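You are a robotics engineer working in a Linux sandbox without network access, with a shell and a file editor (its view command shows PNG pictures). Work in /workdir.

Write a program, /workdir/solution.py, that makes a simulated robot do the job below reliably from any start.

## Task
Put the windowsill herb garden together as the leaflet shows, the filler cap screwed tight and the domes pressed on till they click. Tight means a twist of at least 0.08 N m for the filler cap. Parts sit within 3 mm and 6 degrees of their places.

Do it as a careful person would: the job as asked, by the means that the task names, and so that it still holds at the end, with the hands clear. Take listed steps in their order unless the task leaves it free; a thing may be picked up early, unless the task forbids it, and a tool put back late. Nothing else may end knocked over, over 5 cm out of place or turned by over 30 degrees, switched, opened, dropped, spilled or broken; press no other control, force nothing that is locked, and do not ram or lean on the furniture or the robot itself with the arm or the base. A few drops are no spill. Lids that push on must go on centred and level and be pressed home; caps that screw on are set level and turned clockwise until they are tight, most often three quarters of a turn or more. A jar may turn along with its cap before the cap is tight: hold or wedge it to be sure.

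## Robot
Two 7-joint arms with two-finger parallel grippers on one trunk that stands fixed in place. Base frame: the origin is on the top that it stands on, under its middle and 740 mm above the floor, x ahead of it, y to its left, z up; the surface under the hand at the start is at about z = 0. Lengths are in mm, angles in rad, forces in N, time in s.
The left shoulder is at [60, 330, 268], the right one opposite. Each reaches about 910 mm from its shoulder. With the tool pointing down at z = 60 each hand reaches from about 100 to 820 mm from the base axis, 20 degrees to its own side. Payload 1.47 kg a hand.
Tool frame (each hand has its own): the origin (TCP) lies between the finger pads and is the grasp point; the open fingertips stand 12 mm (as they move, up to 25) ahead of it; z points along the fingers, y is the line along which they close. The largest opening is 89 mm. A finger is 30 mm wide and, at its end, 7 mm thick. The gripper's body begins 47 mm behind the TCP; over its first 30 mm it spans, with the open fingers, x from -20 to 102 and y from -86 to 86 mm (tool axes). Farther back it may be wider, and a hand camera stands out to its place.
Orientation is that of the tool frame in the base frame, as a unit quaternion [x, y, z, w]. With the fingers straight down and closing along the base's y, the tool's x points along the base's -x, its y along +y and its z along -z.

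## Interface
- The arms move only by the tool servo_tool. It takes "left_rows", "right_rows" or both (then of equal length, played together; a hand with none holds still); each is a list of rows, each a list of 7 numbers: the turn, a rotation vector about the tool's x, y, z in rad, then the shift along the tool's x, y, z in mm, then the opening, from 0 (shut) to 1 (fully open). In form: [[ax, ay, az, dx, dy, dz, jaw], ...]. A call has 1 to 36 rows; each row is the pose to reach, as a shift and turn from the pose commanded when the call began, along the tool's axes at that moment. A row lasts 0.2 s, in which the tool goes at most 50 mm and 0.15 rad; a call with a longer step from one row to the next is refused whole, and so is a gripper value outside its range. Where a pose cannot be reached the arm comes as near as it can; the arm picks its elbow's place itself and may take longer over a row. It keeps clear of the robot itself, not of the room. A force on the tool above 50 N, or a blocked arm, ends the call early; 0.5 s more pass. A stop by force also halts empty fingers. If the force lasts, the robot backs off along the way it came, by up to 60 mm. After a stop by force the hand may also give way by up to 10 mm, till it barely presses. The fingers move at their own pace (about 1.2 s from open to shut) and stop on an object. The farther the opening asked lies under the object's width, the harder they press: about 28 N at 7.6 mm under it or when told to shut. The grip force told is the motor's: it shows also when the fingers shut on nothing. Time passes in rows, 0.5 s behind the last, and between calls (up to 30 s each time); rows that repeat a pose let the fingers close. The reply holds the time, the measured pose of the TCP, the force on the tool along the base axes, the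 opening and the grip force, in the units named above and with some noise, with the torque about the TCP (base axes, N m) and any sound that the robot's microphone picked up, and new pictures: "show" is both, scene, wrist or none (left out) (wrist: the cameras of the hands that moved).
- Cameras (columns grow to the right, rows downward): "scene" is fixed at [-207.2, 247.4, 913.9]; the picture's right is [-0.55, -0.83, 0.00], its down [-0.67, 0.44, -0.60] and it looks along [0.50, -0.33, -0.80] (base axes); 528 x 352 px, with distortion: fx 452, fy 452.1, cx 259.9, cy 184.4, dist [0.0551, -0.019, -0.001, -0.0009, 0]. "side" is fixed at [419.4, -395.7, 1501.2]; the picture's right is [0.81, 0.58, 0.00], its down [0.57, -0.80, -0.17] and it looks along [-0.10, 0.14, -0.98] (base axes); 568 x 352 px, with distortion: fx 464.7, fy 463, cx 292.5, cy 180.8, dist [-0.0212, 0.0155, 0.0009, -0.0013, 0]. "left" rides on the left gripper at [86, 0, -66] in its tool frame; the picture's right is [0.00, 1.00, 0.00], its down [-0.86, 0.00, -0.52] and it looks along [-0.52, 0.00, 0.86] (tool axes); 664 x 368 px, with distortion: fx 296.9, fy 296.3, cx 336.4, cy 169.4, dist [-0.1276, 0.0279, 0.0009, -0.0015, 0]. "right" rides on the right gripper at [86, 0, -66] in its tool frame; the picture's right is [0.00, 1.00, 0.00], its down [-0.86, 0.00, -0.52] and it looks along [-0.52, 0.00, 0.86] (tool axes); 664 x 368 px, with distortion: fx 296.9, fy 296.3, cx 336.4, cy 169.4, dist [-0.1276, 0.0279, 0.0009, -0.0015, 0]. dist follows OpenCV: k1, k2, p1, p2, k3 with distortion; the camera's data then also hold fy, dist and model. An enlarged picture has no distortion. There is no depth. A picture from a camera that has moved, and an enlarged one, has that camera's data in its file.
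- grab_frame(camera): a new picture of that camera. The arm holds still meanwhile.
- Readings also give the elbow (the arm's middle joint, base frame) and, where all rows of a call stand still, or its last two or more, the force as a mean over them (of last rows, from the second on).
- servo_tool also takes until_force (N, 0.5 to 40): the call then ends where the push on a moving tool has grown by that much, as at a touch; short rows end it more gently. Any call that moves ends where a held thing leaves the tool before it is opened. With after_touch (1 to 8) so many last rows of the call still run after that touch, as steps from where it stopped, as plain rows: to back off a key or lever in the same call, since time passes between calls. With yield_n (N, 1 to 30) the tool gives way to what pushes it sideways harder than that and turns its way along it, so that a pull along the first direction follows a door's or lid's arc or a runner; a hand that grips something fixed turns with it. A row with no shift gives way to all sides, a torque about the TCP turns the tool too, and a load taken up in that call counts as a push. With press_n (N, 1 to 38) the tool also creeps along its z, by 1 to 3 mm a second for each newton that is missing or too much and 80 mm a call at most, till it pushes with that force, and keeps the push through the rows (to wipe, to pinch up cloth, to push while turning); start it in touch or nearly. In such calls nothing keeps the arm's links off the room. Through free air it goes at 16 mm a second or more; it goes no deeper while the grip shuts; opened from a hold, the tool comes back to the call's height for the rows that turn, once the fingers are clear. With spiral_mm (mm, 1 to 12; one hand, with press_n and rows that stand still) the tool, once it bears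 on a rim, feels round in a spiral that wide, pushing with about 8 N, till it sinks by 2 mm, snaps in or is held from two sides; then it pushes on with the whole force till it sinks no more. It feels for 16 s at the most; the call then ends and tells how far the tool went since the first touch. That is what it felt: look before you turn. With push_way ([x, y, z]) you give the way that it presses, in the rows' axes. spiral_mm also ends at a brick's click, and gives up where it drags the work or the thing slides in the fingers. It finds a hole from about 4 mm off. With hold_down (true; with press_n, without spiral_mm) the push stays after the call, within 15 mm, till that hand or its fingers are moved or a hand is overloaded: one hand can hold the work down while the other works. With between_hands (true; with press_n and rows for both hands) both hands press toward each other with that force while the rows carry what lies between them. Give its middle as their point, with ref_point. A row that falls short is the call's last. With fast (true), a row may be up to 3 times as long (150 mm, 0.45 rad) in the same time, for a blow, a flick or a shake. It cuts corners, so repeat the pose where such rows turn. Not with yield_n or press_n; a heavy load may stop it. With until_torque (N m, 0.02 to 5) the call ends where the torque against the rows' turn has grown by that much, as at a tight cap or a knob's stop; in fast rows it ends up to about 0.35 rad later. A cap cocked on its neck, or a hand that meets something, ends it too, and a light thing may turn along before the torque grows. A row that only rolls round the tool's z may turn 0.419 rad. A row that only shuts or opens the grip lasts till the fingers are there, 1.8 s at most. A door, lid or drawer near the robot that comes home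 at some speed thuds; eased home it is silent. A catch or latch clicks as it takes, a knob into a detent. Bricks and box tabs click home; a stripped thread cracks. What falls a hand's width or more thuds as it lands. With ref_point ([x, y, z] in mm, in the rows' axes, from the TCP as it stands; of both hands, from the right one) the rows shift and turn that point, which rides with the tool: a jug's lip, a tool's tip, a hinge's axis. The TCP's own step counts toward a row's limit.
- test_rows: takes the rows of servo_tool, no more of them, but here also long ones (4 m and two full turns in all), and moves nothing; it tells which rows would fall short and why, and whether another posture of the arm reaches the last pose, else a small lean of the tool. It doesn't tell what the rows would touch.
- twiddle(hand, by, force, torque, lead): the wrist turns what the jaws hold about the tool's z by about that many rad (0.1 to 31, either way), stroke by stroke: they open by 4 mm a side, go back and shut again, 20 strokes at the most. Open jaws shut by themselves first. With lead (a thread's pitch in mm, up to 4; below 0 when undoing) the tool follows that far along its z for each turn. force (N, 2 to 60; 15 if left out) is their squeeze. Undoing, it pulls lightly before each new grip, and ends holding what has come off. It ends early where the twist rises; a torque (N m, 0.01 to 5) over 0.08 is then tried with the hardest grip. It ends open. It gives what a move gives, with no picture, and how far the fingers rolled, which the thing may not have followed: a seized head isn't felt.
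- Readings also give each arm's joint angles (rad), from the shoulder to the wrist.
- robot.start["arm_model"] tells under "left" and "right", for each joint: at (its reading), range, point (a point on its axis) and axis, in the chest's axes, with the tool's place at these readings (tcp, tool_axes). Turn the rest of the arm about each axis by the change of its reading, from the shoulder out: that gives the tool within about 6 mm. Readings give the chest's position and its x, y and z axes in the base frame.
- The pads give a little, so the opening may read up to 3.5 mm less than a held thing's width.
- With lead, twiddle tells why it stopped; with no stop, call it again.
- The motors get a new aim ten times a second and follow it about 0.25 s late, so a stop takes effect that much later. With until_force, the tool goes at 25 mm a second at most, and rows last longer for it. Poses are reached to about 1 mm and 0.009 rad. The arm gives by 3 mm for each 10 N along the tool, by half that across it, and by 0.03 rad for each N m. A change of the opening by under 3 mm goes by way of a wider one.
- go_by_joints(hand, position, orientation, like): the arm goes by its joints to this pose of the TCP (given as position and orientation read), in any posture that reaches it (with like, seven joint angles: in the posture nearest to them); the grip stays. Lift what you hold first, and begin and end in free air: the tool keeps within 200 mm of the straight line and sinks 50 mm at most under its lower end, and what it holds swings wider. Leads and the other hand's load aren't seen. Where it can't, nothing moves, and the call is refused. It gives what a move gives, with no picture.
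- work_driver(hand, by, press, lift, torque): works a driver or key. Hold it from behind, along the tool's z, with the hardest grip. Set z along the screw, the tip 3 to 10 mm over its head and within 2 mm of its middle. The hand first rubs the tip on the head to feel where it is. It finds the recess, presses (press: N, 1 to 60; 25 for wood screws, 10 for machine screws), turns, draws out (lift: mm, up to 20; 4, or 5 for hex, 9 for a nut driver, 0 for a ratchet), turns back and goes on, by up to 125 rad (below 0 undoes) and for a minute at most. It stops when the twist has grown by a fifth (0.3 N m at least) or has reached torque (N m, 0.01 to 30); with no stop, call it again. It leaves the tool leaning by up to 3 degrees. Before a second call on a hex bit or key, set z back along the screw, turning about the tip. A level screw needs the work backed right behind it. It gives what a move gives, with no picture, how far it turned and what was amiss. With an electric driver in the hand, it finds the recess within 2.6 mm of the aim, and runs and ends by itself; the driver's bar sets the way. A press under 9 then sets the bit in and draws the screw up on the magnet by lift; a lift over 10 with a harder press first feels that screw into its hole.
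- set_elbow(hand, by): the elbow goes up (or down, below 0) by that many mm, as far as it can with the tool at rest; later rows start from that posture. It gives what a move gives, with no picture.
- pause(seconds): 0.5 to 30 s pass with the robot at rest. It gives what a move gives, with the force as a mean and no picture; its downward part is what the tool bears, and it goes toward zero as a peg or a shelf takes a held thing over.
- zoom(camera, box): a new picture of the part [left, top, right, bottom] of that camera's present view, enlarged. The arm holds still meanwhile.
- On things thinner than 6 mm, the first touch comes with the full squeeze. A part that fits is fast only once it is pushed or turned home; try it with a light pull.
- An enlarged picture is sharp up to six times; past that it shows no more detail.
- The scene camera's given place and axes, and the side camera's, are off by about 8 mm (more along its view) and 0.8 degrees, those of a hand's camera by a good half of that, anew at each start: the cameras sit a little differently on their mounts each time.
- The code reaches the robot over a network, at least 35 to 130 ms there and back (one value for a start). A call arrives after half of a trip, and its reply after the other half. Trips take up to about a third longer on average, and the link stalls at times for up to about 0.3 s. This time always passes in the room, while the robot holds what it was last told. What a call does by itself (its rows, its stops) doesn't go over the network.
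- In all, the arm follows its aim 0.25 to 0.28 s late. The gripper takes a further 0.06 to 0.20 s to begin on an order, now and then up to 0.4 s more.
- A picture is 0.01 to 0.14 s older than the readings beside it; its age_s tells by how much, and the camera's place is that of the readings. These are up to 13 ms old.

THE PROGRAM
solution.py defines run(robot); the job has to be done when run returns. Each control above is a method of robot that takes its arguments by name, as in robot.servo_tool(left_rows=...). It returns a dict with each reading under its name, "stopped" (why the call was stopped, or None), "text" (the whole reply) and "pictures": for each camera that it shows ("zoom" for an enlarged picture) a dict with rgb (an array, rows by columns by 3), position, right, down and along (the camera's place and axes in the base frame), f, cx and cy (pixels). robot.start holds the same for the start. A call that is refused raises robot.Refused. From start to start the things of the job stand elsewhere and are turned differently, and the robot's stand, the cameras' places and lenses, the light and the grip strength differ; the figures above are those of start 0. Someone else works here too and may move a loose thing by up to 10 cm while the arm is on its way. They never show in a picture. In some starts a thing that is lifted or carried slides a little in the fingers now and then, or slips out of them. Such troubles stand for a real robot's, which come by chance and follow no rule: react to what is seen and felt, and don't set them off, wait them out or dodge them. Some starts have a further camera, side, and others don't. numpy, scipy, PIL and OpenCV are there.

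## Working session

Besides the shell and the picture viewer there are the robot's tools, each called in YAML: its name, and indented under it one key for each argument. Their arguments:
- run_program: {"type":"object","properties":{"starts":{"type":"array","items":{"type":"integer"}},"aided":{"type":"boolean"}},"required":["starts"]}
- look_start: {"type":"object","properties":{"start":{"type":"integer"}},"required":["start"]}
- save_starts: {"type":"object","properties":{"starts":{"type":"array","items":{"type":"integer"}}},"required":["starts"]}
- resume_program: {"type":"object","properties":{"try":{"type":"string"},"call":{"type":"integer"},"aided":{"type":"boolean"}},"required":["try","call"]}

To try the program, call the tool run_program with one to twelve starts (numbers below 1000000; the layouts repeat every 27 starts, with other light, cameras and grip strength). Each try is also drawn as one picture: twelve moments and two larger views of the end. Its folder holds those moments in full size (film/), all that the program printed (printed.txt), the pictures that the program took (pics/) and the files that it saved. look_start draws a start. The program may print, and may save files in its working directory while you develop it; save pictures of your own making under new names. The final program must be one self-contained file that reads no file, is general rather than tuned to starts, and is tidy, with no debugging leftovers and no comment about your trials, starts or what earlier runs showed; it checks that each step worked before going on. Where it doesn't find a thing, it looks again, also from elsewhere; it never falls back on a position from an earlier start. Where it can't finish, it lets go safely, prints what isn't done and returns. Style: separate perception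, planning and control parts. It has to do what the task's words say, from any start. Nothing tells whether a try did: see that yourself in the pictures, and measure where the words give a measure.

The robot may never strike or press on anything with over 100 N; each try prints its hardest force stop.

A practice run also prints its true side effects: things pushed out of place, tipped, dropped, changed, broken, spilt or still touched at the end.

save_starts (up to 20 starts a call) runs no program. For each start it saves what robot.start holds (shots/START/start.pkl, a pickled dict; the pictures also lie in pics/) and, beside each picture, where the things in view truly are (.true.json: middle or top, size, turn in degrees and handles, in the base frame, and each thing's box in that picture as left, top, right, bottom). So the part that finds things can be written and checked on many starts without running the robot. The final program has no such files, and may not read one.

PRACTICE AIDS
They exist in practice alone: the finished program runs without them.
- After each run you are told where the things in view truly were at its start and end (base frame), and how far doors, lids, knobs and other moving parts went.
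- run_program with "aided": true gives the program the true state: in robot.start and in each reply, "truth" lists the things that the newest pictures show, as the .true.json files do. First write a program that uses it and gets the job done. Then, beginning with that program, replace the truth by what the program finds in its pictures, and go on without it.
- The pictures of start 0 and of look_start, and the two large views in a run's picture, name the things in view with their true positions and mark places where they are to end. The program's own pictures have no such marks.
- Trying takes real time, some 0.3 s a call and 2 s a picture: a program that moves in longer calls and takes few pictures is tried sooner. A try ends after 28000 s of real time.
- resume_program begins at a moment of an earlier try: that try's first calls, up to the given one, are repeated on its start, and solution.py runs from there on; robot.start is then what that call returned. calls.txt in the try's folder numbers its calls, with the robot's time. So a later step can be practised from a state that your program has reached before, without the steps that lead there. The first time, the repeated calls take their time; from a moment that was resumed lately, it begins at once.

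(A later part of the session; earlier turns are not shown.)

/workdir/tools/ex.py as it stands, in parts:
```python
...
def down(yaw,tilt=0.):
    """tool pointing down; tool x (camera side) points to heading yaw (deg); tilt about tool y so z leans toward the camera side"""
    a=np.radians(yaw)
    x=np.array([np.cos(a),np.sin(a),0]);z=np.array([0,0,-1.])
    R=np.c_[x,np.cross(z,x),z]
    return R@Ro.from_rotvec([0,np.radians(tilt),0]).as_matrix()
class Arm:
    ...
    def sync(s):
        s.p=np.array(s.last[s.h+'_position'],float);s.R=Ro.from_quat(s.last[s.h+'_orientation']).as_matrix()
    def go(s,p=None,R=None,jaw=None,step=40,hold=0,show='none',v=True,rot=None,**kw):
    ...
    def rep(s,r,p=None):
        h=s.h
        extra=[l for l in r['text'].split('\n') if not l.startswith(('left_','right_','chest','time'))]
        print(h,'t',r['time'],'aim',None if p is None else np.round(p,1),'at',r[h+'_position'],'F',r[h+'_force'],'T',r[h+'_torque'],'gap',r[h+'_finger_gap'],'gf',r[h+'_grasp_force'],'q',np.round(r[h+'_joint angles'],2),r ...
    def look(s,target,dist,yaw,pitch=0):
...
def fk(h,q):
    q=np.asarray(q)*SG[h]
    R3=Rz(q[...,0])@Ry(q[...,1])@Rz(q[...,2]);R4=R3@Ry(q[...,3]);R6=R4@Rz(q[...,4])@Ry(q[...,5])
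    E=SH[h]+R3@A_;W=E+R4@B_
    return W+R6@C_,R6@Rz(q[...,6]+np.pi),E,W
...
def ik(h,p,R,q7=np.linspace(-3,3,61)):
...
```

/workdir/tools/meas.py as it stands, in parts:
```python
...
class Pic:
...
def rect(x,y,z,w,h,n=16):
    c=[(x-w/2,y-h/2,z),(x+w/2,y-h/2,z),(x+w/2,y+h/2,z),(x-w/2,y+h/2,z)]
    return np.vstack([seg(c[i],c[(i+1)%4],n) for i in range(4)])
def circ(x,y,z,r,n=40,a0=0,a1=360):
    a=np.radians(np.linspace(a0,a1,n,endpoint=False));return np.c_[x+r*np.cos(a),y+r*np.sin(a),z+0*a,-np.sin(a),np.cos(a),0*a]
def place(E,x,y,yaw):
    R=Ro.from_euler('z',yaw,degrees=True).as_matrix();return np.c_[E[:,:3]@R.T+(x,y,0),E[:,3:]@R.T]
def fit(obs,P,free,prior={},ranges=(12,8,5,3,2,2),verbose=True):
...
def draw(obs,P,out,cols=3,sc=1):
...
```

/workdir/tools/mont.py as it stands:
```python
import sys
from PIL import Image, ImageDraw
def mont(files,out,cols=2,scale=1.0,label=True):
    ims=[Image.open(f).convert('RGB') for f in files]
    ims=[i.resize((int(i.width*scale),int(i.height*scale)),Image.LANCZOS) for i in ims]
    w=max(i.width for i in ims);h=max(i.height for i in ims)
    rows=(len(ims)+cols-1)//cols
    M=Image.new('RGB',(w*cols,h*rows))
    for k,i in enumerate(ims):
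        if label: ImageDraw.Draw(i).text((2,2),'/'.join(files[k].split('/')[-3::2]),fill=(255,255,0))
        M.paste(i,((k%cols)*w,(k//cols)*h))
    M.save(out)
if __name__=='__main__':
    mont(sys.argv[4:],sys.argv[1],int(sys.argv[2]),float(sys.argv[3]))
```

View /workdir/tmp/a.png

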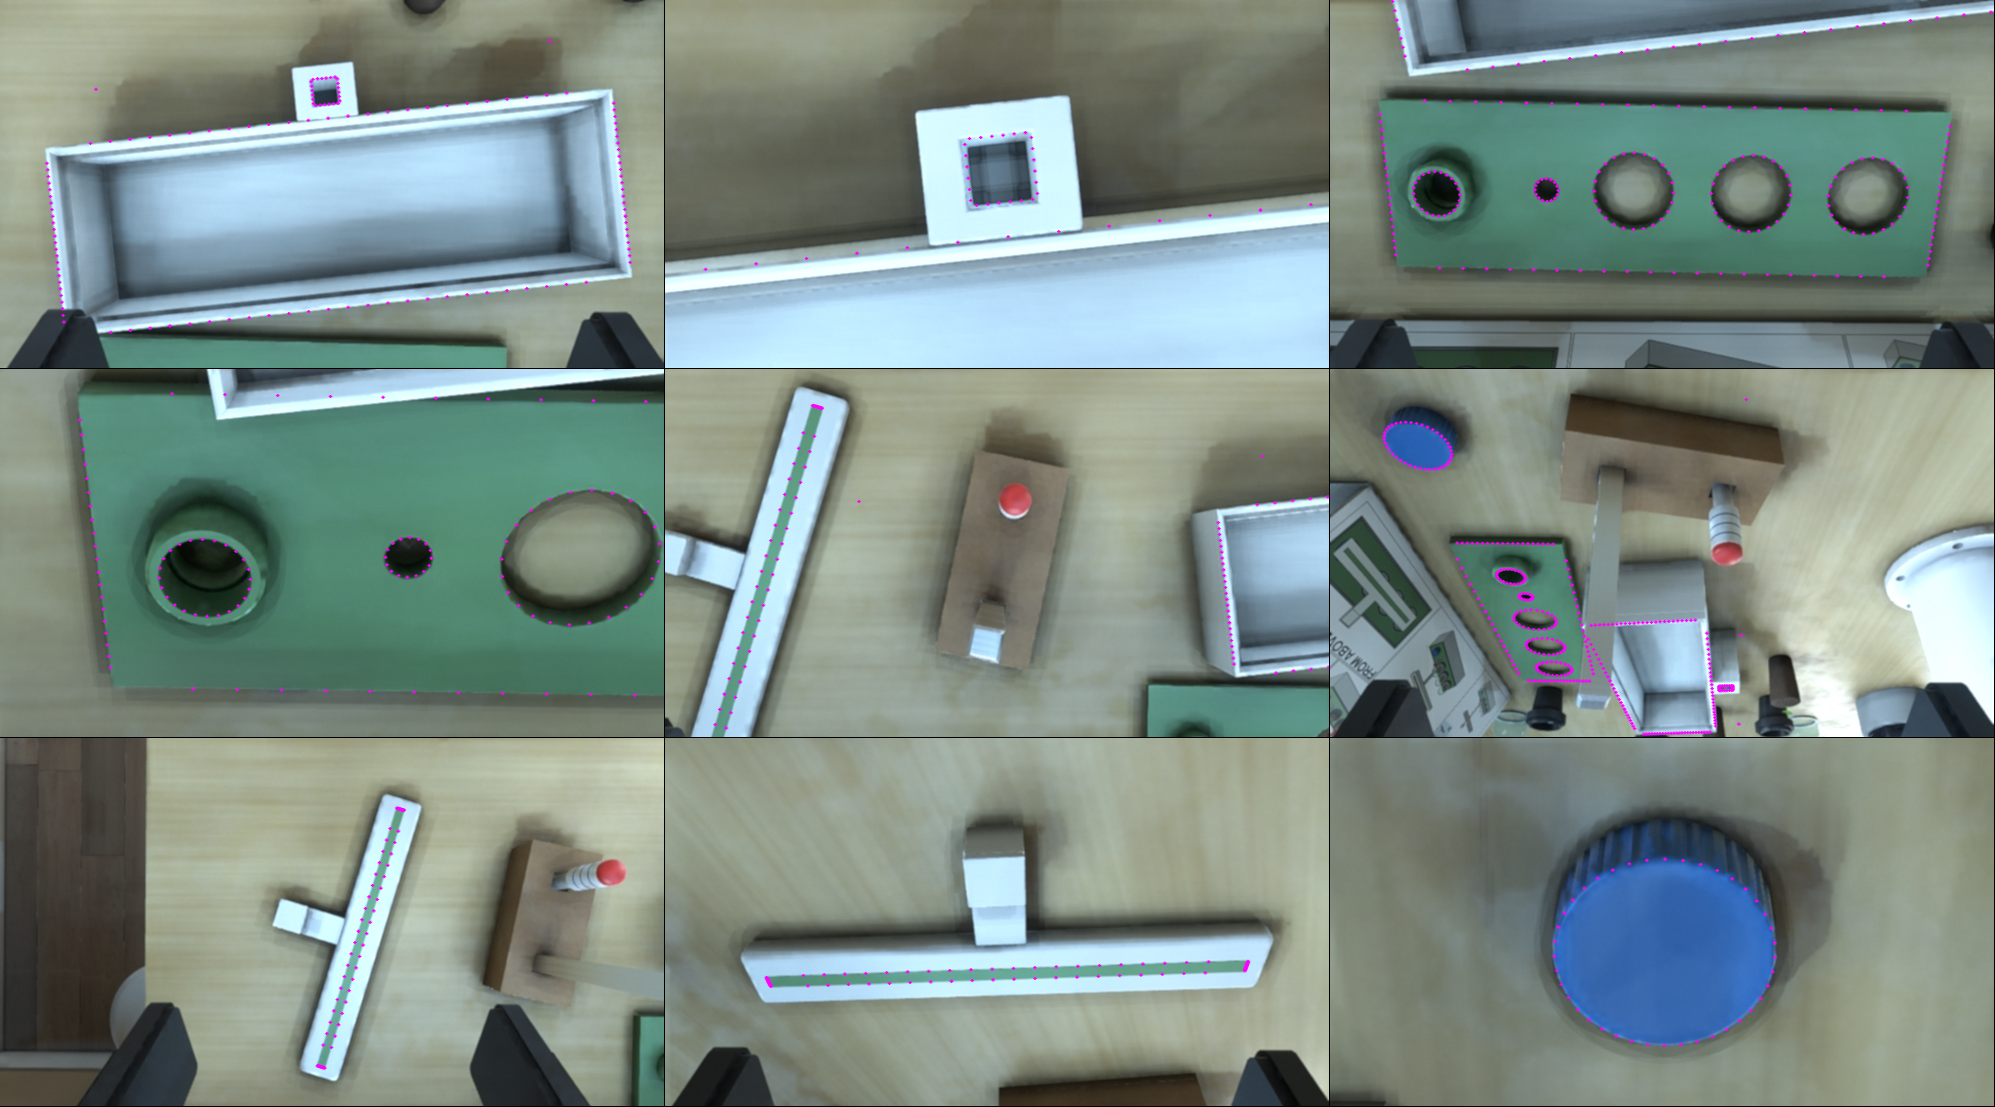

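```bash
cd /workdir
cat >> tools/ex.py <<'E'
np.set_printoptions(precision=2,suppress=True,linewidth=200)
def tip(gap): return 12+np.sqrt(55**2-(35.5-(89-gap)/2)**2)-42
def gj(A,p,R,flip=False):
    robot=A.r
    p=np.array(p,float);Q=ik(A.h,p,R)
    _,_,E,W=fk(A.h,Q)
    cost=-E[:,2]/50+np.abs(Q[:,2])+ (np.abs(Q[:,4]) if not flip else -np.abs(Q[:,4])+3*(Q[:,5]>0))
    q=Q[np.argmin(cost)]
    r=robot.go_by_joints(hand=A.h,position=p.tolist(),orientation=Ro.from_matrix(R).as_quat().tolist(),like=q.tolist())
    A.last=r;A.p=p;A.R=R
    if r['stopped']:A.sync()
    A.rep(r,p)
    return r
def rep(s,r,p=None):
    h=s.h
    extra=[l for l in r['text'].split('\n') if not l.startswith(('left_','right_','chest','time','stops so')) and 'joints allow' not in l]
    at=np.array(r[h+'_position'])
    print(h[0],r['time'],at,'err',None if p is None else at-p,'F',r[h+'_force'],'T',r[h+'_torque'],'gap',r[h+'_finger_gap'],'gf',r[h+'_grasp_force'],extra or '')
Arm.rep=rep
def tr(r,name):
    for t in r.get('truth',[]):
        if t['name'].endswith(name): print('   TRUE',name,t['centre'],t['yaw'],t['tilt'],t['foot_top_z'])
def loc(c,a,x,y=0):
    a=np.radians(a);return np.array([c[0]+x*np.cos(a)-y*np.sin(a),c[1]+x*np.sin(a)+y*np.cos(a)])
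E
cat > solution.py <<'E'
import sys,os,time
sys.path.insert(0,'/workdir/tools')
from ex import *
def run(robot):
    L=Arm(robot,'left');A=Arm(robot,'right')
    L.go([430,250,350])
    D=(449.5,-229);da=-90.9;T=(320,-189.6);ta=96.45
    w=loc(D,da,-15);R=down(da-90)
    gj(A,[*w,200],R)
    A.go([*w,60],jaw=55/89,hold=2,show='wrist')
    A.go([*w,26],hold=1,until_force=5,step=10)
    A.go([*w,15],hold=1,until_force=4,step=2)
    A.go([*w,25.5],hold=2)
    A.go(jaw=0,hold=0);A.go(hold=2,show='wrist')
    A.go([*w,60],step=15,hold=2);r=A.go([*w,260],hold=3,show='both');tr(r,'deck')
    w=loc(T,ta,-15);R=down(ta-90)
    gj(A,[*w,260],R)
    r=A.go([*w,100],hold=3,show='both');tr(r,'deck')
    r=A.go([*w,70],step=3,until_force=4,show='both');tr(r,'deck');tr(r,'tank')
    r=A.go(hold=5,press_n=8,show='both');tr(r,'deck');tr(r,'tank')
    A.go(jaw=55/89);r=A.go([*w,200],show='both');tr(r,'deck');tr(r,'tank')
    print('CAP')
    c=(471.9,-485.6)
    A.go([*w,280]);gj(A,[*c,280],down(90));A.go([*c,90],jaw=60/89,show='wrist');A.go([*c,29],hold=2)
    A.go(jaw=0);A.go(hold=2,show='wrist');A.go([*c,280])
    n=loc(T,ta,115)
    gj(A,[*n,280],down(180));r=A.go([*n,130],hold=2,show='both');tr(r,'cap')
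    A.go([*n,108],hold=2)
    r=A.go([*n,80],step=2,until_force=4,show='both');tr(r,'cap')
    r=A.go(hold=5,press_n=5);tr(r,'cap')
    r=robot.twiddle(hand='right',by=12,force=20,torque=.15,lead=3);A.last=r;A.sync();A.rep(r);print(r[A.h+'_joint angles'])
    A.jaw=60/89;r=A.go([*n,150],show='both');tr(r,'cap');tr(r,'deck');tr(r,'tank')
E
```

```text
(no output)
```

run_program:
  starts: [0]
  aided: true

```text
start 0: the program ran to its end; ended at 98 s after 30 calls; force stops 0; side effects: none; picture: runs/005_start0/film.png
truly, at the start (base frame, mm): garden tank middle [307.0, -192.0, 30.0], turned 96.0 degrees; garden deck middle [450.0, -230.0, 10.0], turned -91.0 degrees; plant basket middle [337.0, 69.0, 25.0], turned -50.0 degrees; seedling plug middle [249.0, 40.0, 33.0], turned 153.0 degrees; plant basket middle [474.0, -32.0, 25.0], turned 167.0 degrees; seedling plug middle [183.0, -137.0, 33.0], turned -44.0 degrees; plant basket middle [170.0, -2.0, 25.0], turned -63.0 degrees; seedling plug middle [260.0, 219.0, 33.0], turned 7.0 degrees; water gauge middle [284.0, -465.0, 46.0], turned -102.0 degrees; lamp post middle [353.0, -480.0, 90.0], turned -102.0 degrees; lamp bar middle [324.0, -657.0, 13.0], turned 163.0 degrees; filler cap middle [472.0, -486.0, 8.0], turned 115.0 degrees; dome middle [550.0, 74.0, 18.0], turned -12.0 degrees; dome middle [109.0, 94.0, 18.0], turned -134.0 degrees; dome middle [332.0, 238.0, 18.0], turned -48.0 degrees; post holder middle [318.0, -472.0, 17.0], turned -102.0 degrees
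truly, at the end (base frame, mm): garden tank middle [306.0, -191.0, 30.0], turned 96.0 degrees; garden deck middle [320.0, -189.0, 62.0], turned 97.0 degrees; plant basket middle [337.0, 69.0, 25.0], turned -50.0 degrees; seedling plug middle [249.0, 40.0, 33.0], turned 153.0 degrees; plant basket middle [474.0, -32.0, 25.0], turned 167.0 degrees; seedling plug middle [183.0, -137.0, 33.0], turned -44.0 degrees; plant basket middle [170.0, -2.0, 25.0], turned -63.0 degrees; seedling plug middle [260.0, 219.0, 33.0], turned 7.0 degrees; water gauge middle [284.0, -465.0, 46.0], turned -102.0 degrees; lamp post middle [353.0, -480.0, 90.0], turned -102.0 degrees; lamp bar middle [324.0, -657.0, 13.0], turned 163.0 degrees; filler cap middle [307.0, -75.0, 68.0], turned 26.0 degrees; dome middle [550.0, 74.0, 18.0], turned -12.0 degrees; dome middle [109.0, 94.0, 18.0], turned -134.0 degrees; dome middle [332.0, 238.0, 18.0], turned -48.0 degrees; door panel middle [362.0, 380.0, 72.0], turned -90.0 degrees
] 96.0 0 [0.0, 60.0]
r 34.2 [ 323.  -204.8   79.7] err [0.1 0.1 0.1] F [-0.1, 0.0, -0.3] T [-0.02, 0.01, 0.03] gap 55.0 gf 0.0 
r 35.6 [ 318.1 -204.5  196.7] err [-3.59  0.01 -3.3 ] F [0.3, 1.2, -0.8] T [0.01, 0.0, -0.02] gap 55.0 gf 0.0 
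   TRUE deck [320.0, -190.0, 62.0] 96.0 0 [52.0, 72.0]
   TRUE tank [307.0, -192.0, 30.0] 96.0 0 [0.0, 60.0]
CAP
r 36.6 [ 318.5 -203.7  276.8] err [-3.19  0.81 -3.2 ] F [0.1, -0.1, -0.8] T [0.01, 0.03, 0.03] gap 55.0 gf 0.0 
r 39.8 [ 472.1 -486.4  280. ] err [ 0.2 -0.8  0. ] F [-0.1, -0.4, -0.5] T [-0.01, 0.0, 0.03] gap 55.0 gf 0.1 
r 41.6 [ 472.6 -487.4   89.8] err [ 0.7 -1.8 -0.2] F [0.2, -0.8, -0.7] T [-0.02, 0.01, 0.01] gap 59.6 gf 0.1 
r 43.0 [ 471.6 -487.1   28.1] err [-0.3 -1.5 -0.9] F [0.1, 0.3, 0.2] T [0.0, 0.01, 0.0] gap 59.6 gf 0.2 
r 44.4 [ 471.6 -487.1   28.1] err [-0.3 -1.5 -0.9] F [-0.3, -0.2, -0.3] T [0.01, 0.0, 0.05] gap 38.6 gf 27.3 
r 45.6 [ 471.6 -487.1   28.1] err [-0.3 -1.5 -0.9] F [0.1, -0.7, 0.4] T [0.02, -0.01, 0.0] gap 38.6 gf 27.6 
r 47.7 [ 471.5 -487.1  277.8] err [-0.4 -1.5 -2.2] F [-1.0, 0.8, 0.4] T [0.0, 0.0, 0.0] gap 38.6 gf 27.9 
r 49.6 [306.2 -75.2 280.2] err [-0.88  0.13  0.2 ] F [1.6, 0.2, -1.0] T [-0.01, 0.03, 0.02] gap 38.6 gf 28.2 
r 51.4 [306.9 -75.1 131.4] err [-0.18  0.23  1.4 ] F [-0.9, 0.1, -0.4] T [0.04, 0.0, 0.0] gap 38.6 gf 27.5 
   TRUE cap [306.0, -75.0, 111.0] -155.0 0 [103.0, 119.0]
r 52.6 [307.1 -75.2 110.1] err [0.02 0.13 2.1 ] F [0.3, -0.5, -0.1] T [-0.01, 0.01, -0.03] gap 38.6 gf 27.8 
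r 55.2 [307.3 -75.4  92.8] err [ 0.22 -0.07 12.8 ] F [-0.6, -0.2, 1.0] T [0.01, 0.04, 0.0] gap 38.5 gf 27.7 ["stopped in row 10 (right hand): the force on the tool changed by as much as was asked; the commanded pose now lies on the row's line, as far along as the tool got"]
   TRUE cap [306.0, -75.0, 73.0] -154.0 0 [65.0, 81.0]
r 57.0 [307.3 -75.4  92.8] err [0. 0. 0.] F [-0.6, -1.7, 5.5] T [0.0, 0.11, -0.02] gap 38.5 gf 27.7 
   TRUE cap [306.0, -75.0, 73.0] -154.0 0 [65.0, 81.0]
r 96.8 [306.1 -75.5  89.7] err None F [0.1, 1.3, 0.6] T [0.01, 0.0, 0.02] gap 58.0 gf 0.1 ['fingers rolled: 9.25', 'strokes: 5', 'stopped: the twist at the wrist rose to the torque asked for']
[0.557, -0.143, 0.253, 2.642, 0.051, 0.637, 0.028]
r 98.3 [306.5 -76.2 150.3] err [-0.58 -0.87  0.3 ] F [0.9, 0.1, -0.3] T [0.04, 0.02, -0.04] gap 60.0 gf 0.0 
   TRUE cap [307.0, -75.0, 68.0] 26.0 0 [60.0, 76.0]
   TRUE deck [320.0, -189.0, 62.0] 97.0 0 [52.0, 72.0]
   TRUE tank [306.0, -191.0, 30.0] 96.0 0 [0.0, 60.0]
```

```bash
cd /workdir; head -26 runs/005_start0/printed.txt | cut -c1-330;  python3 tools/mont.py tmp/a.png 4 0.75 $(ls runs/005_start0/pics/*right.png | tail -n +2)
```

```text
l 1.6 [430.7 252.6 349.1] err [ 0.7  2.6 -0.9] F [0.5, 0.3, -0.2] T [-0.02, -0.02, 0.02] gap 88.8 gf 0.0 
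r 8.6 [ 449.5 -214.4  200.1] err [-0.24 -0.4   0.1 ] F [0.2, -0.4, -0.3] T [0.01, 0.0, 0.03] gap 88.8 gf 0.1 
r 10.3 [ 450.4 -213.9   60.1] err [0.66 0.1  0.1 ] F [-0.3, 0.3, 0.7] T [0.0, -0.01, 0.01] gap 54.7 gf 0.2 
r 12.5 [ 449.8 -213.7   26.9] err [0.06 0.3  0.9 ] F [-0.3, -0.1, 0.3] T [-0.04, -0.01, 0.02] gap 54.7 gf 0.1 
r 13.9 [ 449.6 -213.7   21.9] err [-0.14  0.3   6.9 ] F [-0.5, -0.3, 0.7] T [-0.01, 0.02, -0.02] gap 54.7 gf 0.1 ["stopped in row 4 (right hand): the force on the tool changed by as much as was asked; the commanded pose now lies on the row's line, as far along as the tool got"]
r 15.1 [ 449.7 -213.5   25.2] err [-0.04  0.5  -0.3 ] F [0.0, -0.8, -0.2] T [0.01, 0.01, -0.01] gap 54.7 gf 0.0 
r 16.9 [ 449.9 -213.8   25.5] err [0.16 0.2  0.  ] F [-0.1, -0.5, 1.6] T [0.06, 0.13, 0.02] gap 19.6 gf 27.8 
r 18.1 [ 449.7 -213.8   25.5] err [-0.04  0.2   0.  ] F [0.0, 0.2, 1.3] T [-0.27, -0.08, -0.05] gap 19.6 gf 27.5 
r 19.7 [ 451.2 -214.3   59.4] err [ 1.46 -0.3  -0.6 ] F [0.4, -0.3, -1.1] T [0.02, 0.01, 0.01] gap 19.6 gf 28.2 
r 21.9 [ 449.3 -215.4  260.1] err [-0.44 -1.4   0.1 ] F [0.2, -0.1, -1.4] T [0.05, 0.0, -0.02] gap 19.6 gf 28.0 
   TRUE deck [450.0, -230.0, 245.0] -91.0 0 [234.0, 256.0]
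r 26.2 [ 321.3 -204.   259.5] err [-0.39  0.51 -0.5 ] F [-0.1, -0.3, -1.5] T [-0.08, 0.0, 0.04] gap 19.6 gf 27.9 
r 28.2 [ 322.2 -204.3   99.9] err [ 0.51  0.21 -0.1 ] F [-0.2, 0.0, -0.7] T [-0.05, -0.03, 0.06] gap 19.6 gf 28.1 
   TRUE deck [320.0, -189.0, 85.0] 97.0 0 [74.0, 95.0]
r 30.6 [ 322.7 -204.9   79.9] err [ 1.01 -0.39  9.9 ] F [-0.3, -1.2, 0.4] T [-0.07, -0.01, -0.02] gap 19.6 gf 27.9 ["stopped in row 9 (right hand): the force on the tool changed by as much as was asked; the commanded pose now lies on the row's line, as far along as the tool got"]
   TRUE deck [320.0, -190.0, 65.0] 97.0 1 [52.0, 78.0]
   TRUE tank [307.0, -192.0, 30.0] 96.0 0 [0.0, 60.0]
r 32.4 [ 322.9 -204.9   79.6] err [ 0.2  0.  -0.3] F [-1.3, -4.4, 6.8] T [-0.09, 0.16, 0.14] gap 19.6 gf 28.3 
   TRUE deck [320.0, -190.0, 65.0] 96.0 1 [52.0, 77.0]
   TRUE tank [307.0, -192.0, 30.0] 96.0 0 [0.0, 60.0]
r 34.2 [ 323.  -204.8   79.7] err [0.1 0.1 0.1] F [-0.1, 0.0, -0.3] T [-0.02, 0.01, 0.03] gap 55.0 gf 0.0 
r 35.6 [ 318.1 -204.5  196.7] err [-3.59  0.01 -3.3 ] F [0.3, 1.2, -0.8] T [0.01, 0.0, -0.02] gap 55.0 gf 0.0 
   TRUE deck [320.0, -190.0, 62.0] 96.0 0 [52.0, 72.0]
   TRUE tank [307.0, -192.0, 30.0] 96.0 0 [0.0, 60.0]
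CAP
r 36.6 [ 318.5 -203.7  276.8] err [-3.19  0.81 -3.2 ] F [0.1, -0.1, -0.8] T [0.01, 0.03, 0.03] gap 55.0 gf 0.0 
```

View /workdir/tmp/a.png

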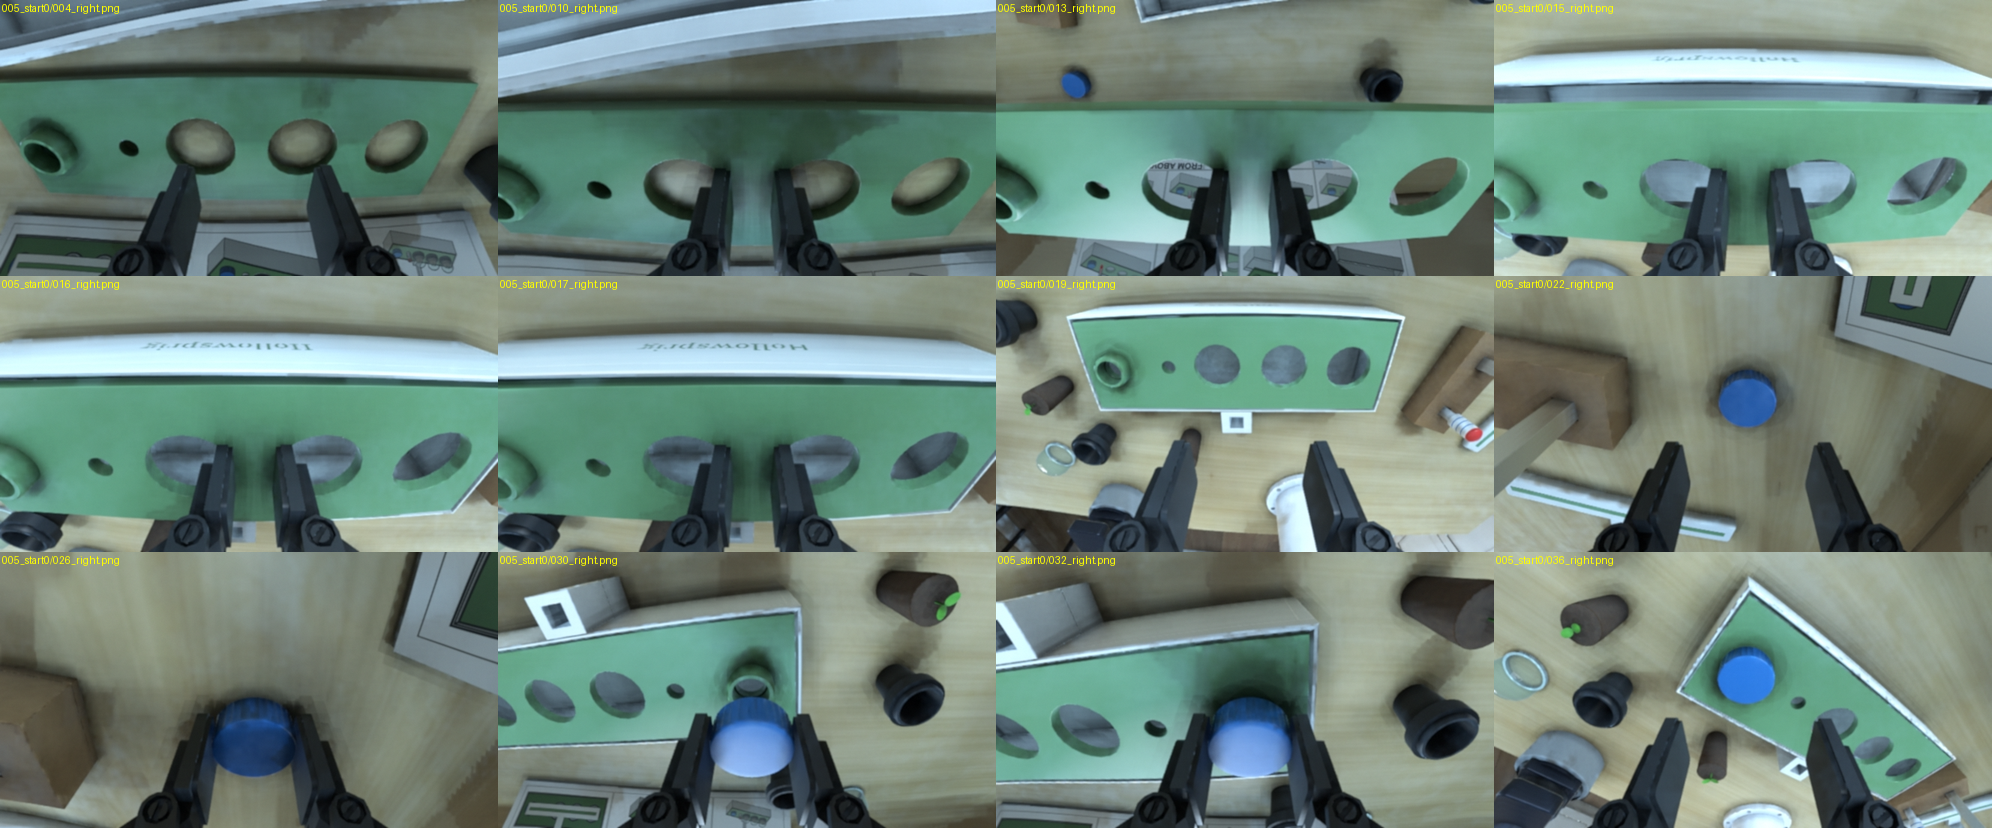

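```bash
cd /workdir
cat > tmp/m2.py <<'E'
import sys;sys.path.insert(0,'tools')
from meas import *
D='runs/003_start0/pics/'
R=lambda n:Pic(D+n,'R');Lp=lambda n:Pic(D+n,'L')
P=dict(Rrx=-.02,Rry=-.05,Rrz=-.56,Rtx=-.8,Rty=-1.3,Rtz=12.0,
 bx=337,by=69,bz=49,bi=17.5,bo=20.5,fr=24.5,fz=41,fz0=31,br=15,ox=332,oy=238,oz=3,oi=21,oo=24,px=260,py=219,pz=55,pr=17,pr0=13,
 tx=320,ty=-189.6,ta=96.45,dx=449.5,dy=-229,da=-90.9)
def half(pic,x,y,z,r,w=70,far=False):
    a=np.degrees(np.arctan2(pic.c[1]-y,pic.c[0]-x))+180*far;return circ(x,y,z,r,20,a-w,a+w)
b3,b5=Lp('003_zoom'),Lp('005_zoom');p15=Lp('015_zoom')
top=lambda P:np.vstack([circ(P['bx'],P['by'],P['bz'],P['bi']),circ(P['bx'],P['by'],P['bz'],P['bo'])])
dome=lambda P:np.vstack([circ(P['ox'],P['oy'],P['oz'],P['oi']),circ(P['ox'],P['oy'],P['oz'],P['oo'])])
tank=lambda P:place(rect(0,0,60,300,100,25),P['tx'],P['ty'],P['ta'])
deck=lambda P:place(np.vstack([rect(0,0,8,291,91,20)]+[circ(16-62*i,0,8,21,24) for i in range(3)]),P['dx'],P['dy'],P['da'])
wide=[(Lp(n),f) for n in('000_left','002_left','004_left') for f in(tank,deck)]
P=fit(wide,P,['Lrx','Lry','Lrz','Ltx','Lty','Ltz'],ranges=(8,5,3,2))
obs=[(b3,top),(b3,lambda P:circ(P['bx'],P['by'],P['fz'],P['fr'])),(b5,top),(b5,lambda P:np.vstack([half(b5,P['bx'],P['by'],P['fz'],P['fr'],90),half(b5,P['bx'],P['by'],P['fz0'],P['fr'],60),half(b5,P['bx'],P['by'],0,P['br'],60)])),
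(Lp('008_zoom'),dome),(Lp('010_zoom'),dome),(Lp('013_zoom'),dome),(p15,lambda P:np.vstack([circ(P['px'],P['py'],P['pz'],P['pr']),half(p15,P['px'],P['py'],0,P['pr0'],60)]))]
draw(obs,P,'tmp/a.png')
import pickle;pickle.dump(P,open('tmp/P2.pkl','wb'))
E
python3 tmp/m2.py
```

```text
med res 0.49 Lrx=1.23(0.11) Lry=2.59(0.10) Lrz=-0.69(0.15) Ltx=-3.47(0.35) Lty=3.30(0.43) Ltz=-1.53(0.38)
```

View /workdir/tmp/a.png

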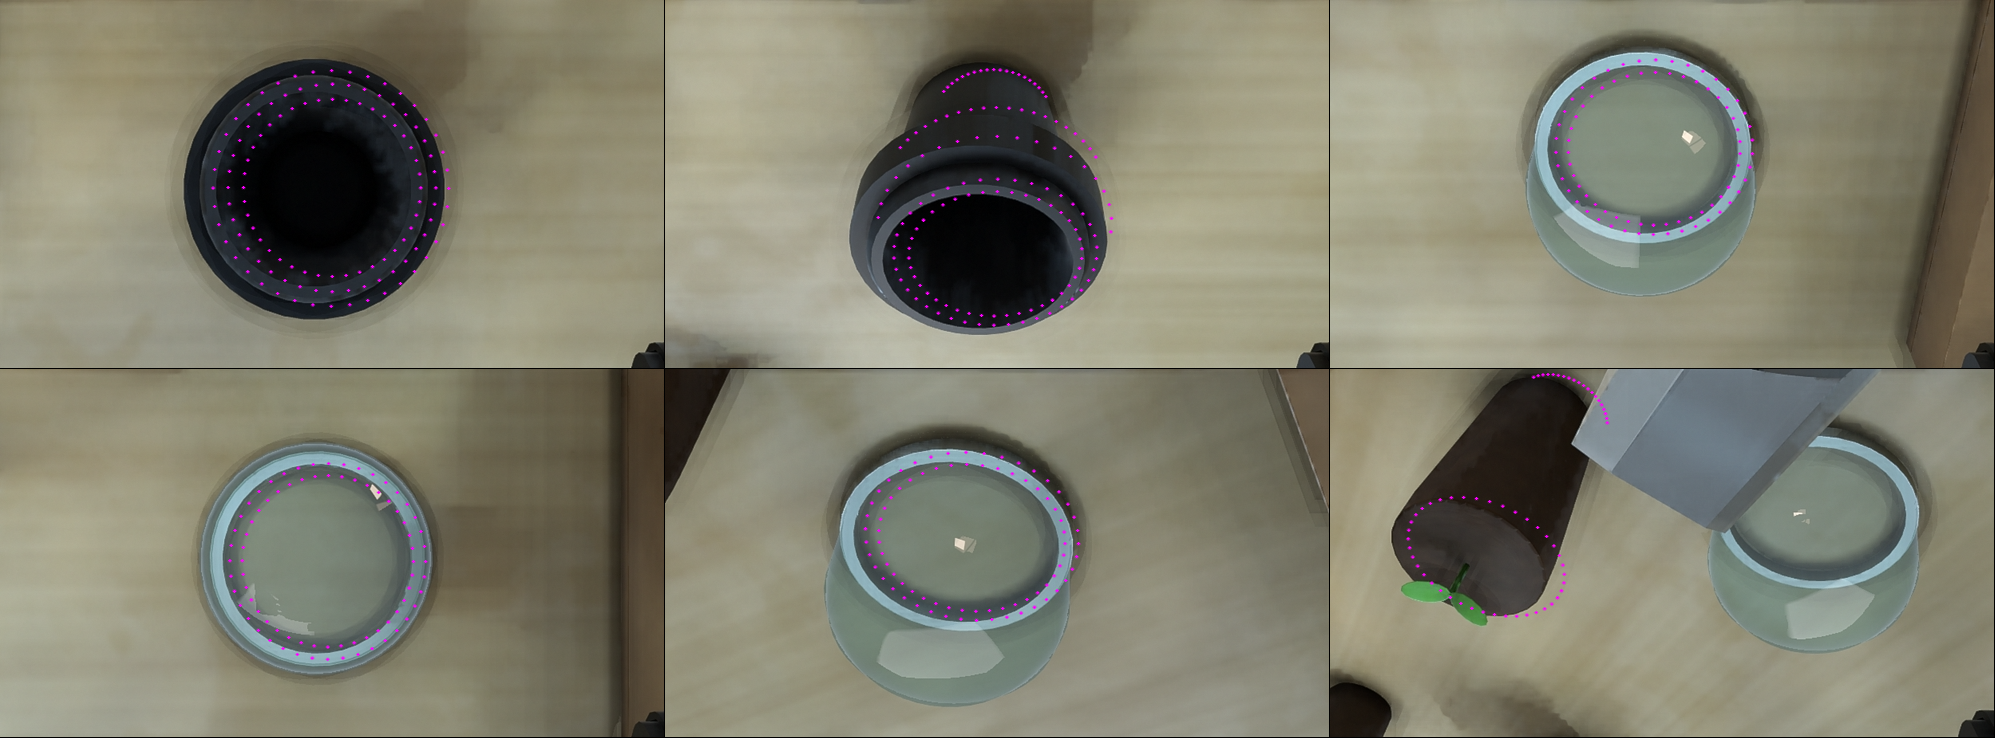

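```bash
cd /workdir; python3 - <<'E'
s=open('tmp/m2.py').read()
s=s.replace("P=fit(wide,P,['Lrx','Lry','Lrz','Ltx','Lty','Ltz'],ranges=(8,5,3,2))","P['Ltz']=11;M=['Lrx','Lry','Lrz','Ltx','Lty','Ltz']")
s=s.replace("draw(obs,P,'tmp/a.png')","""P=fit(obs[:1]+obs[2:3]+obs[4:7]+wide,P,M,ranges=(10,8,5,3,2),prior={k:(P.get(k,0),1) for k in M})
P=fit(obs+wide,P,M+['bx','by','ox','oy','px','py','bi','bo','fr','fz','fz0','br','oz','oi','oo','pz','pr','pr0'],ranges=(5,4,3,2),prior={'px':(260,.3),'py':(219,.3)})
draw(obs+wide,P,'tmp/a.png')""")
open('tmp/m2.py','w').write(s)
E
python3 tmp/m2.py
```

```text
med res 0.79 Lrx=0.42(0.09) Lry=0.44(0.08) Lrz=0.28(0.08) Ltx=0.59(0.13) Lty=1.35(0.16) Ltz=7.17(0.15)
med res 0.44 Lrx=0.11(0.09) Lry=0.20(0.08) Lrz=-0.09(0.08) Ltx=4.78(0.27) Lty=0.59(0.26) Ltz=2.96(0.28) bx=336.43(0.22) by=72.59(0.22) ox=331.98(0.17) oy=241.43(0.23) px=260.99(0.19) py=219.00(0.30) bi=18.36(0.07) bo=21.11(0.09) fr=25.12(0.10) fz=43.06(0.32) fz0=30.54(0.45) br=16.98(0.18) oz=4.13(0.24) oi=20.46(0.08) oo=24.74(0.07) pz=52.98(0.32) pr=16.61(0.08) pr0=15.71(0.39)
```

View /workdir/tmp/a.png

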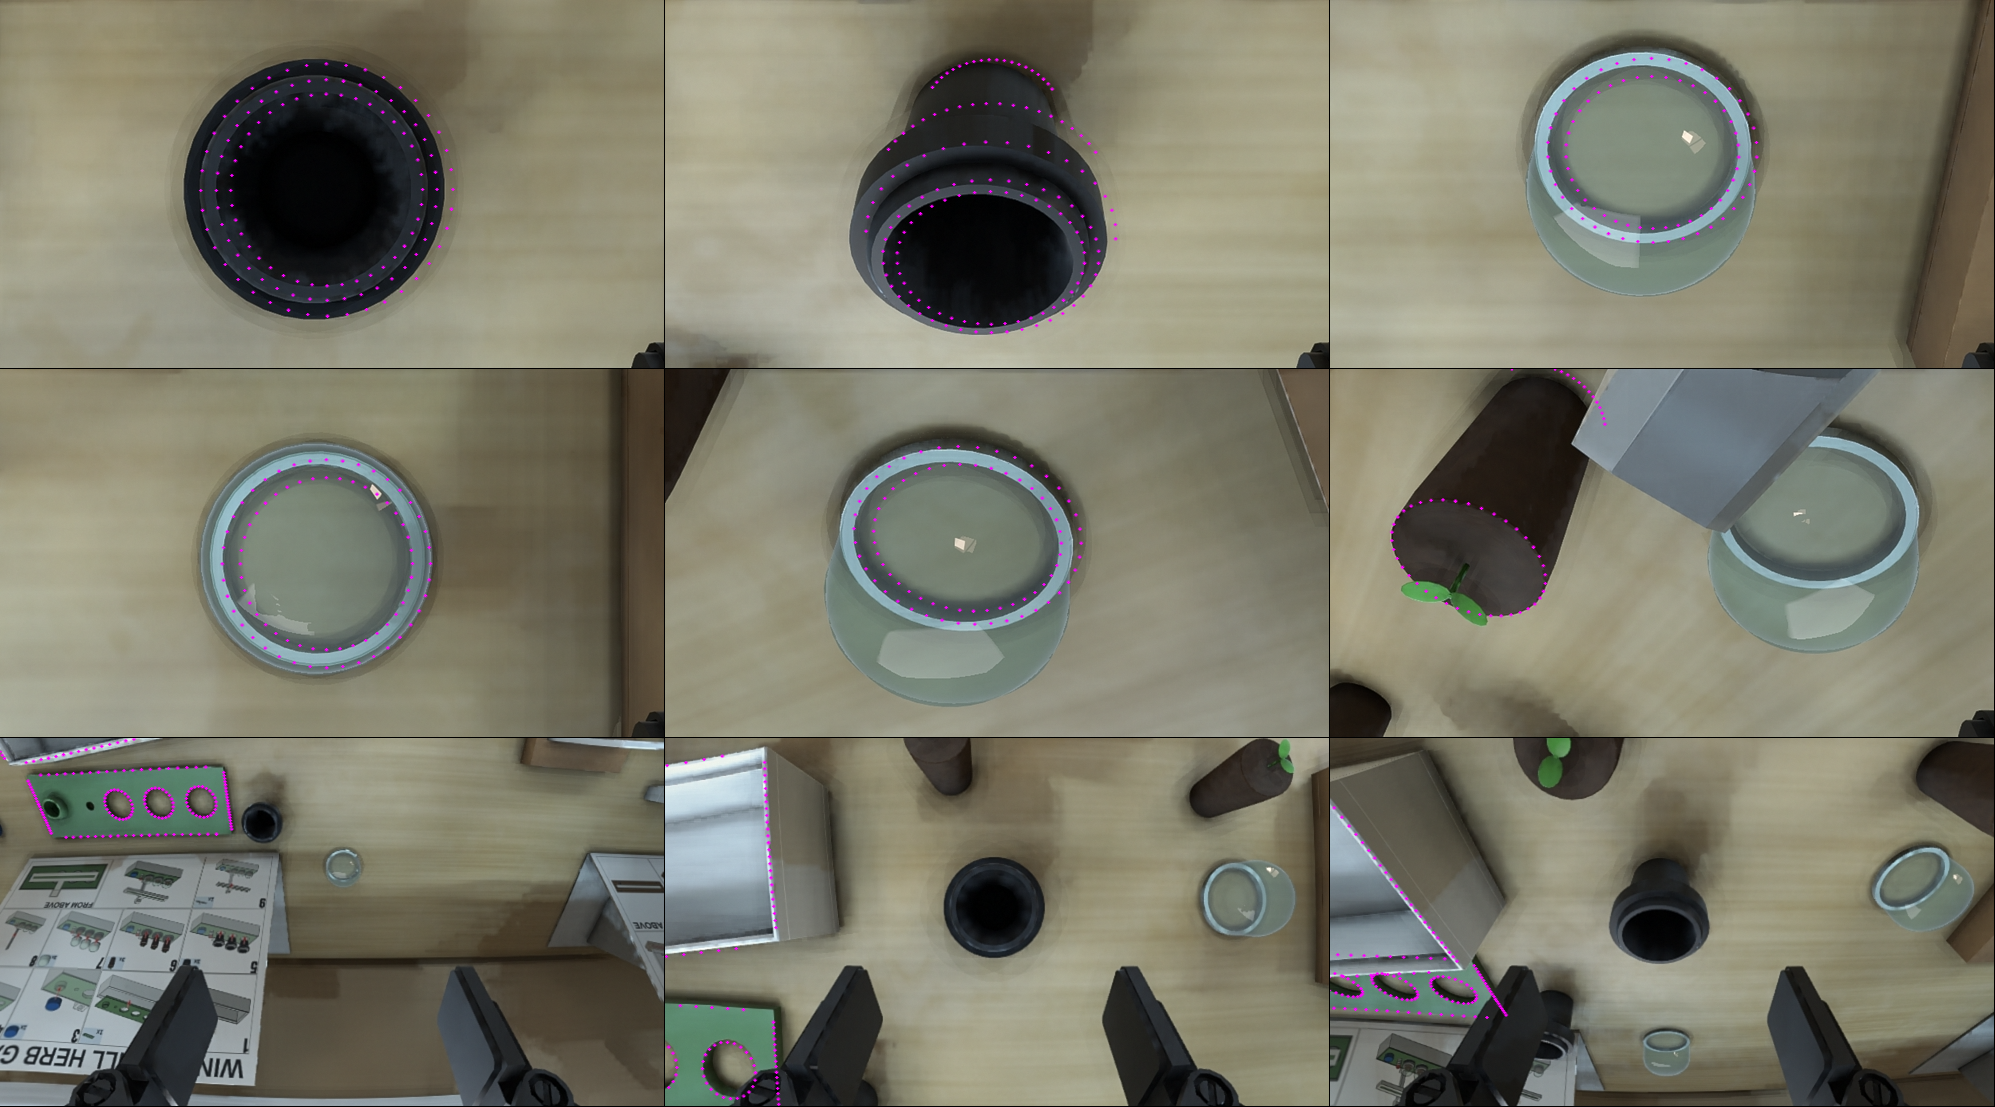

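```bash
cd /workdir; cat > solution.py <<'E'
import sys,os,time
sys.path.insert(0,'/workdir/tools')
from ex import *
def run(robot):
    L=Arm(robot,'left');A=Arm(robot,'right')
    T=(319.7,-189.3);ta=96.5
    A.jaw=.6;A.go(A.p+(0,0,130))
    def pick(A,c,hd,z,op,name,up=280):
        gj(A,[*c,up],down(hd));A.go([*c,z+50],jaw=op/89,hold=1,show='wrist');A.go([*c,z],step=12,hold=2)
        A.go(jaw=0);A.go([*c,z+45],step=15);r=A.go([*c,up],hold=1,show='wrist');tr(r,name)
    def put(A,c,hd,z,op,name,up=280,press=6,z0=None,**kw):
        gj(A,[*c,up],down(hd));r=A.go([*c,z0],hold=2,show='wrist')
        e=np.array(r[A.h+'_position'])[:2]-c;c2=c-e
        r=A.go([*c2,z],step=4,until_force=4,show='wrist');tr(r,name)
        r=A.go(hold=10,press_n=press,**kw);tr(r,name)
        A.go(jaw=op/89);r=A.go([*c,up],show='wrist');tr(r,name)
    print('GAUGE');pick(A,(284,-465),168,93,40,'gauge')
    put(A,loc(T,ta,62),ta,80,40,'gauge',z0=160)
    gj(A,[300,-650,300],down(200))
    print('BASKET');pick(L,(337,69),100,55,72,'basket',200)
    put(L,loc(T,ta,16),ta,70,66,'basket',200,z0=130)
    print('PLUG');pick(L,(249,40),100,69,56,'plug',200)
    put(L,loc(T,ta,16),ta,70,50,'plug',200,z0=160,press=3)
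    print('DOME');pick(L,(332,238),270,30,70,'dome',200)
    put(L,loc(T,ta,16),ta,80,66,'dome',200,z0=140,press=20)
    gj(L,[430,200,300],down(100))
    print('POST');pick(A,(353,-480),-12,170,40,'post',300)
    put(A,loc(T,ta,0,64),ta-90,150,40,'post',300,z0=240)
    print('BAR');B=(331.6,-628.4);ba=163.2
    pick(A,loc(B,ba,0,32),ba-90,26,50,'bar',300)
    put(A,loc(T,ta,0,32),ta-90,170,50,'bar',300,z0=225)
E
```

```text
(no output)
```

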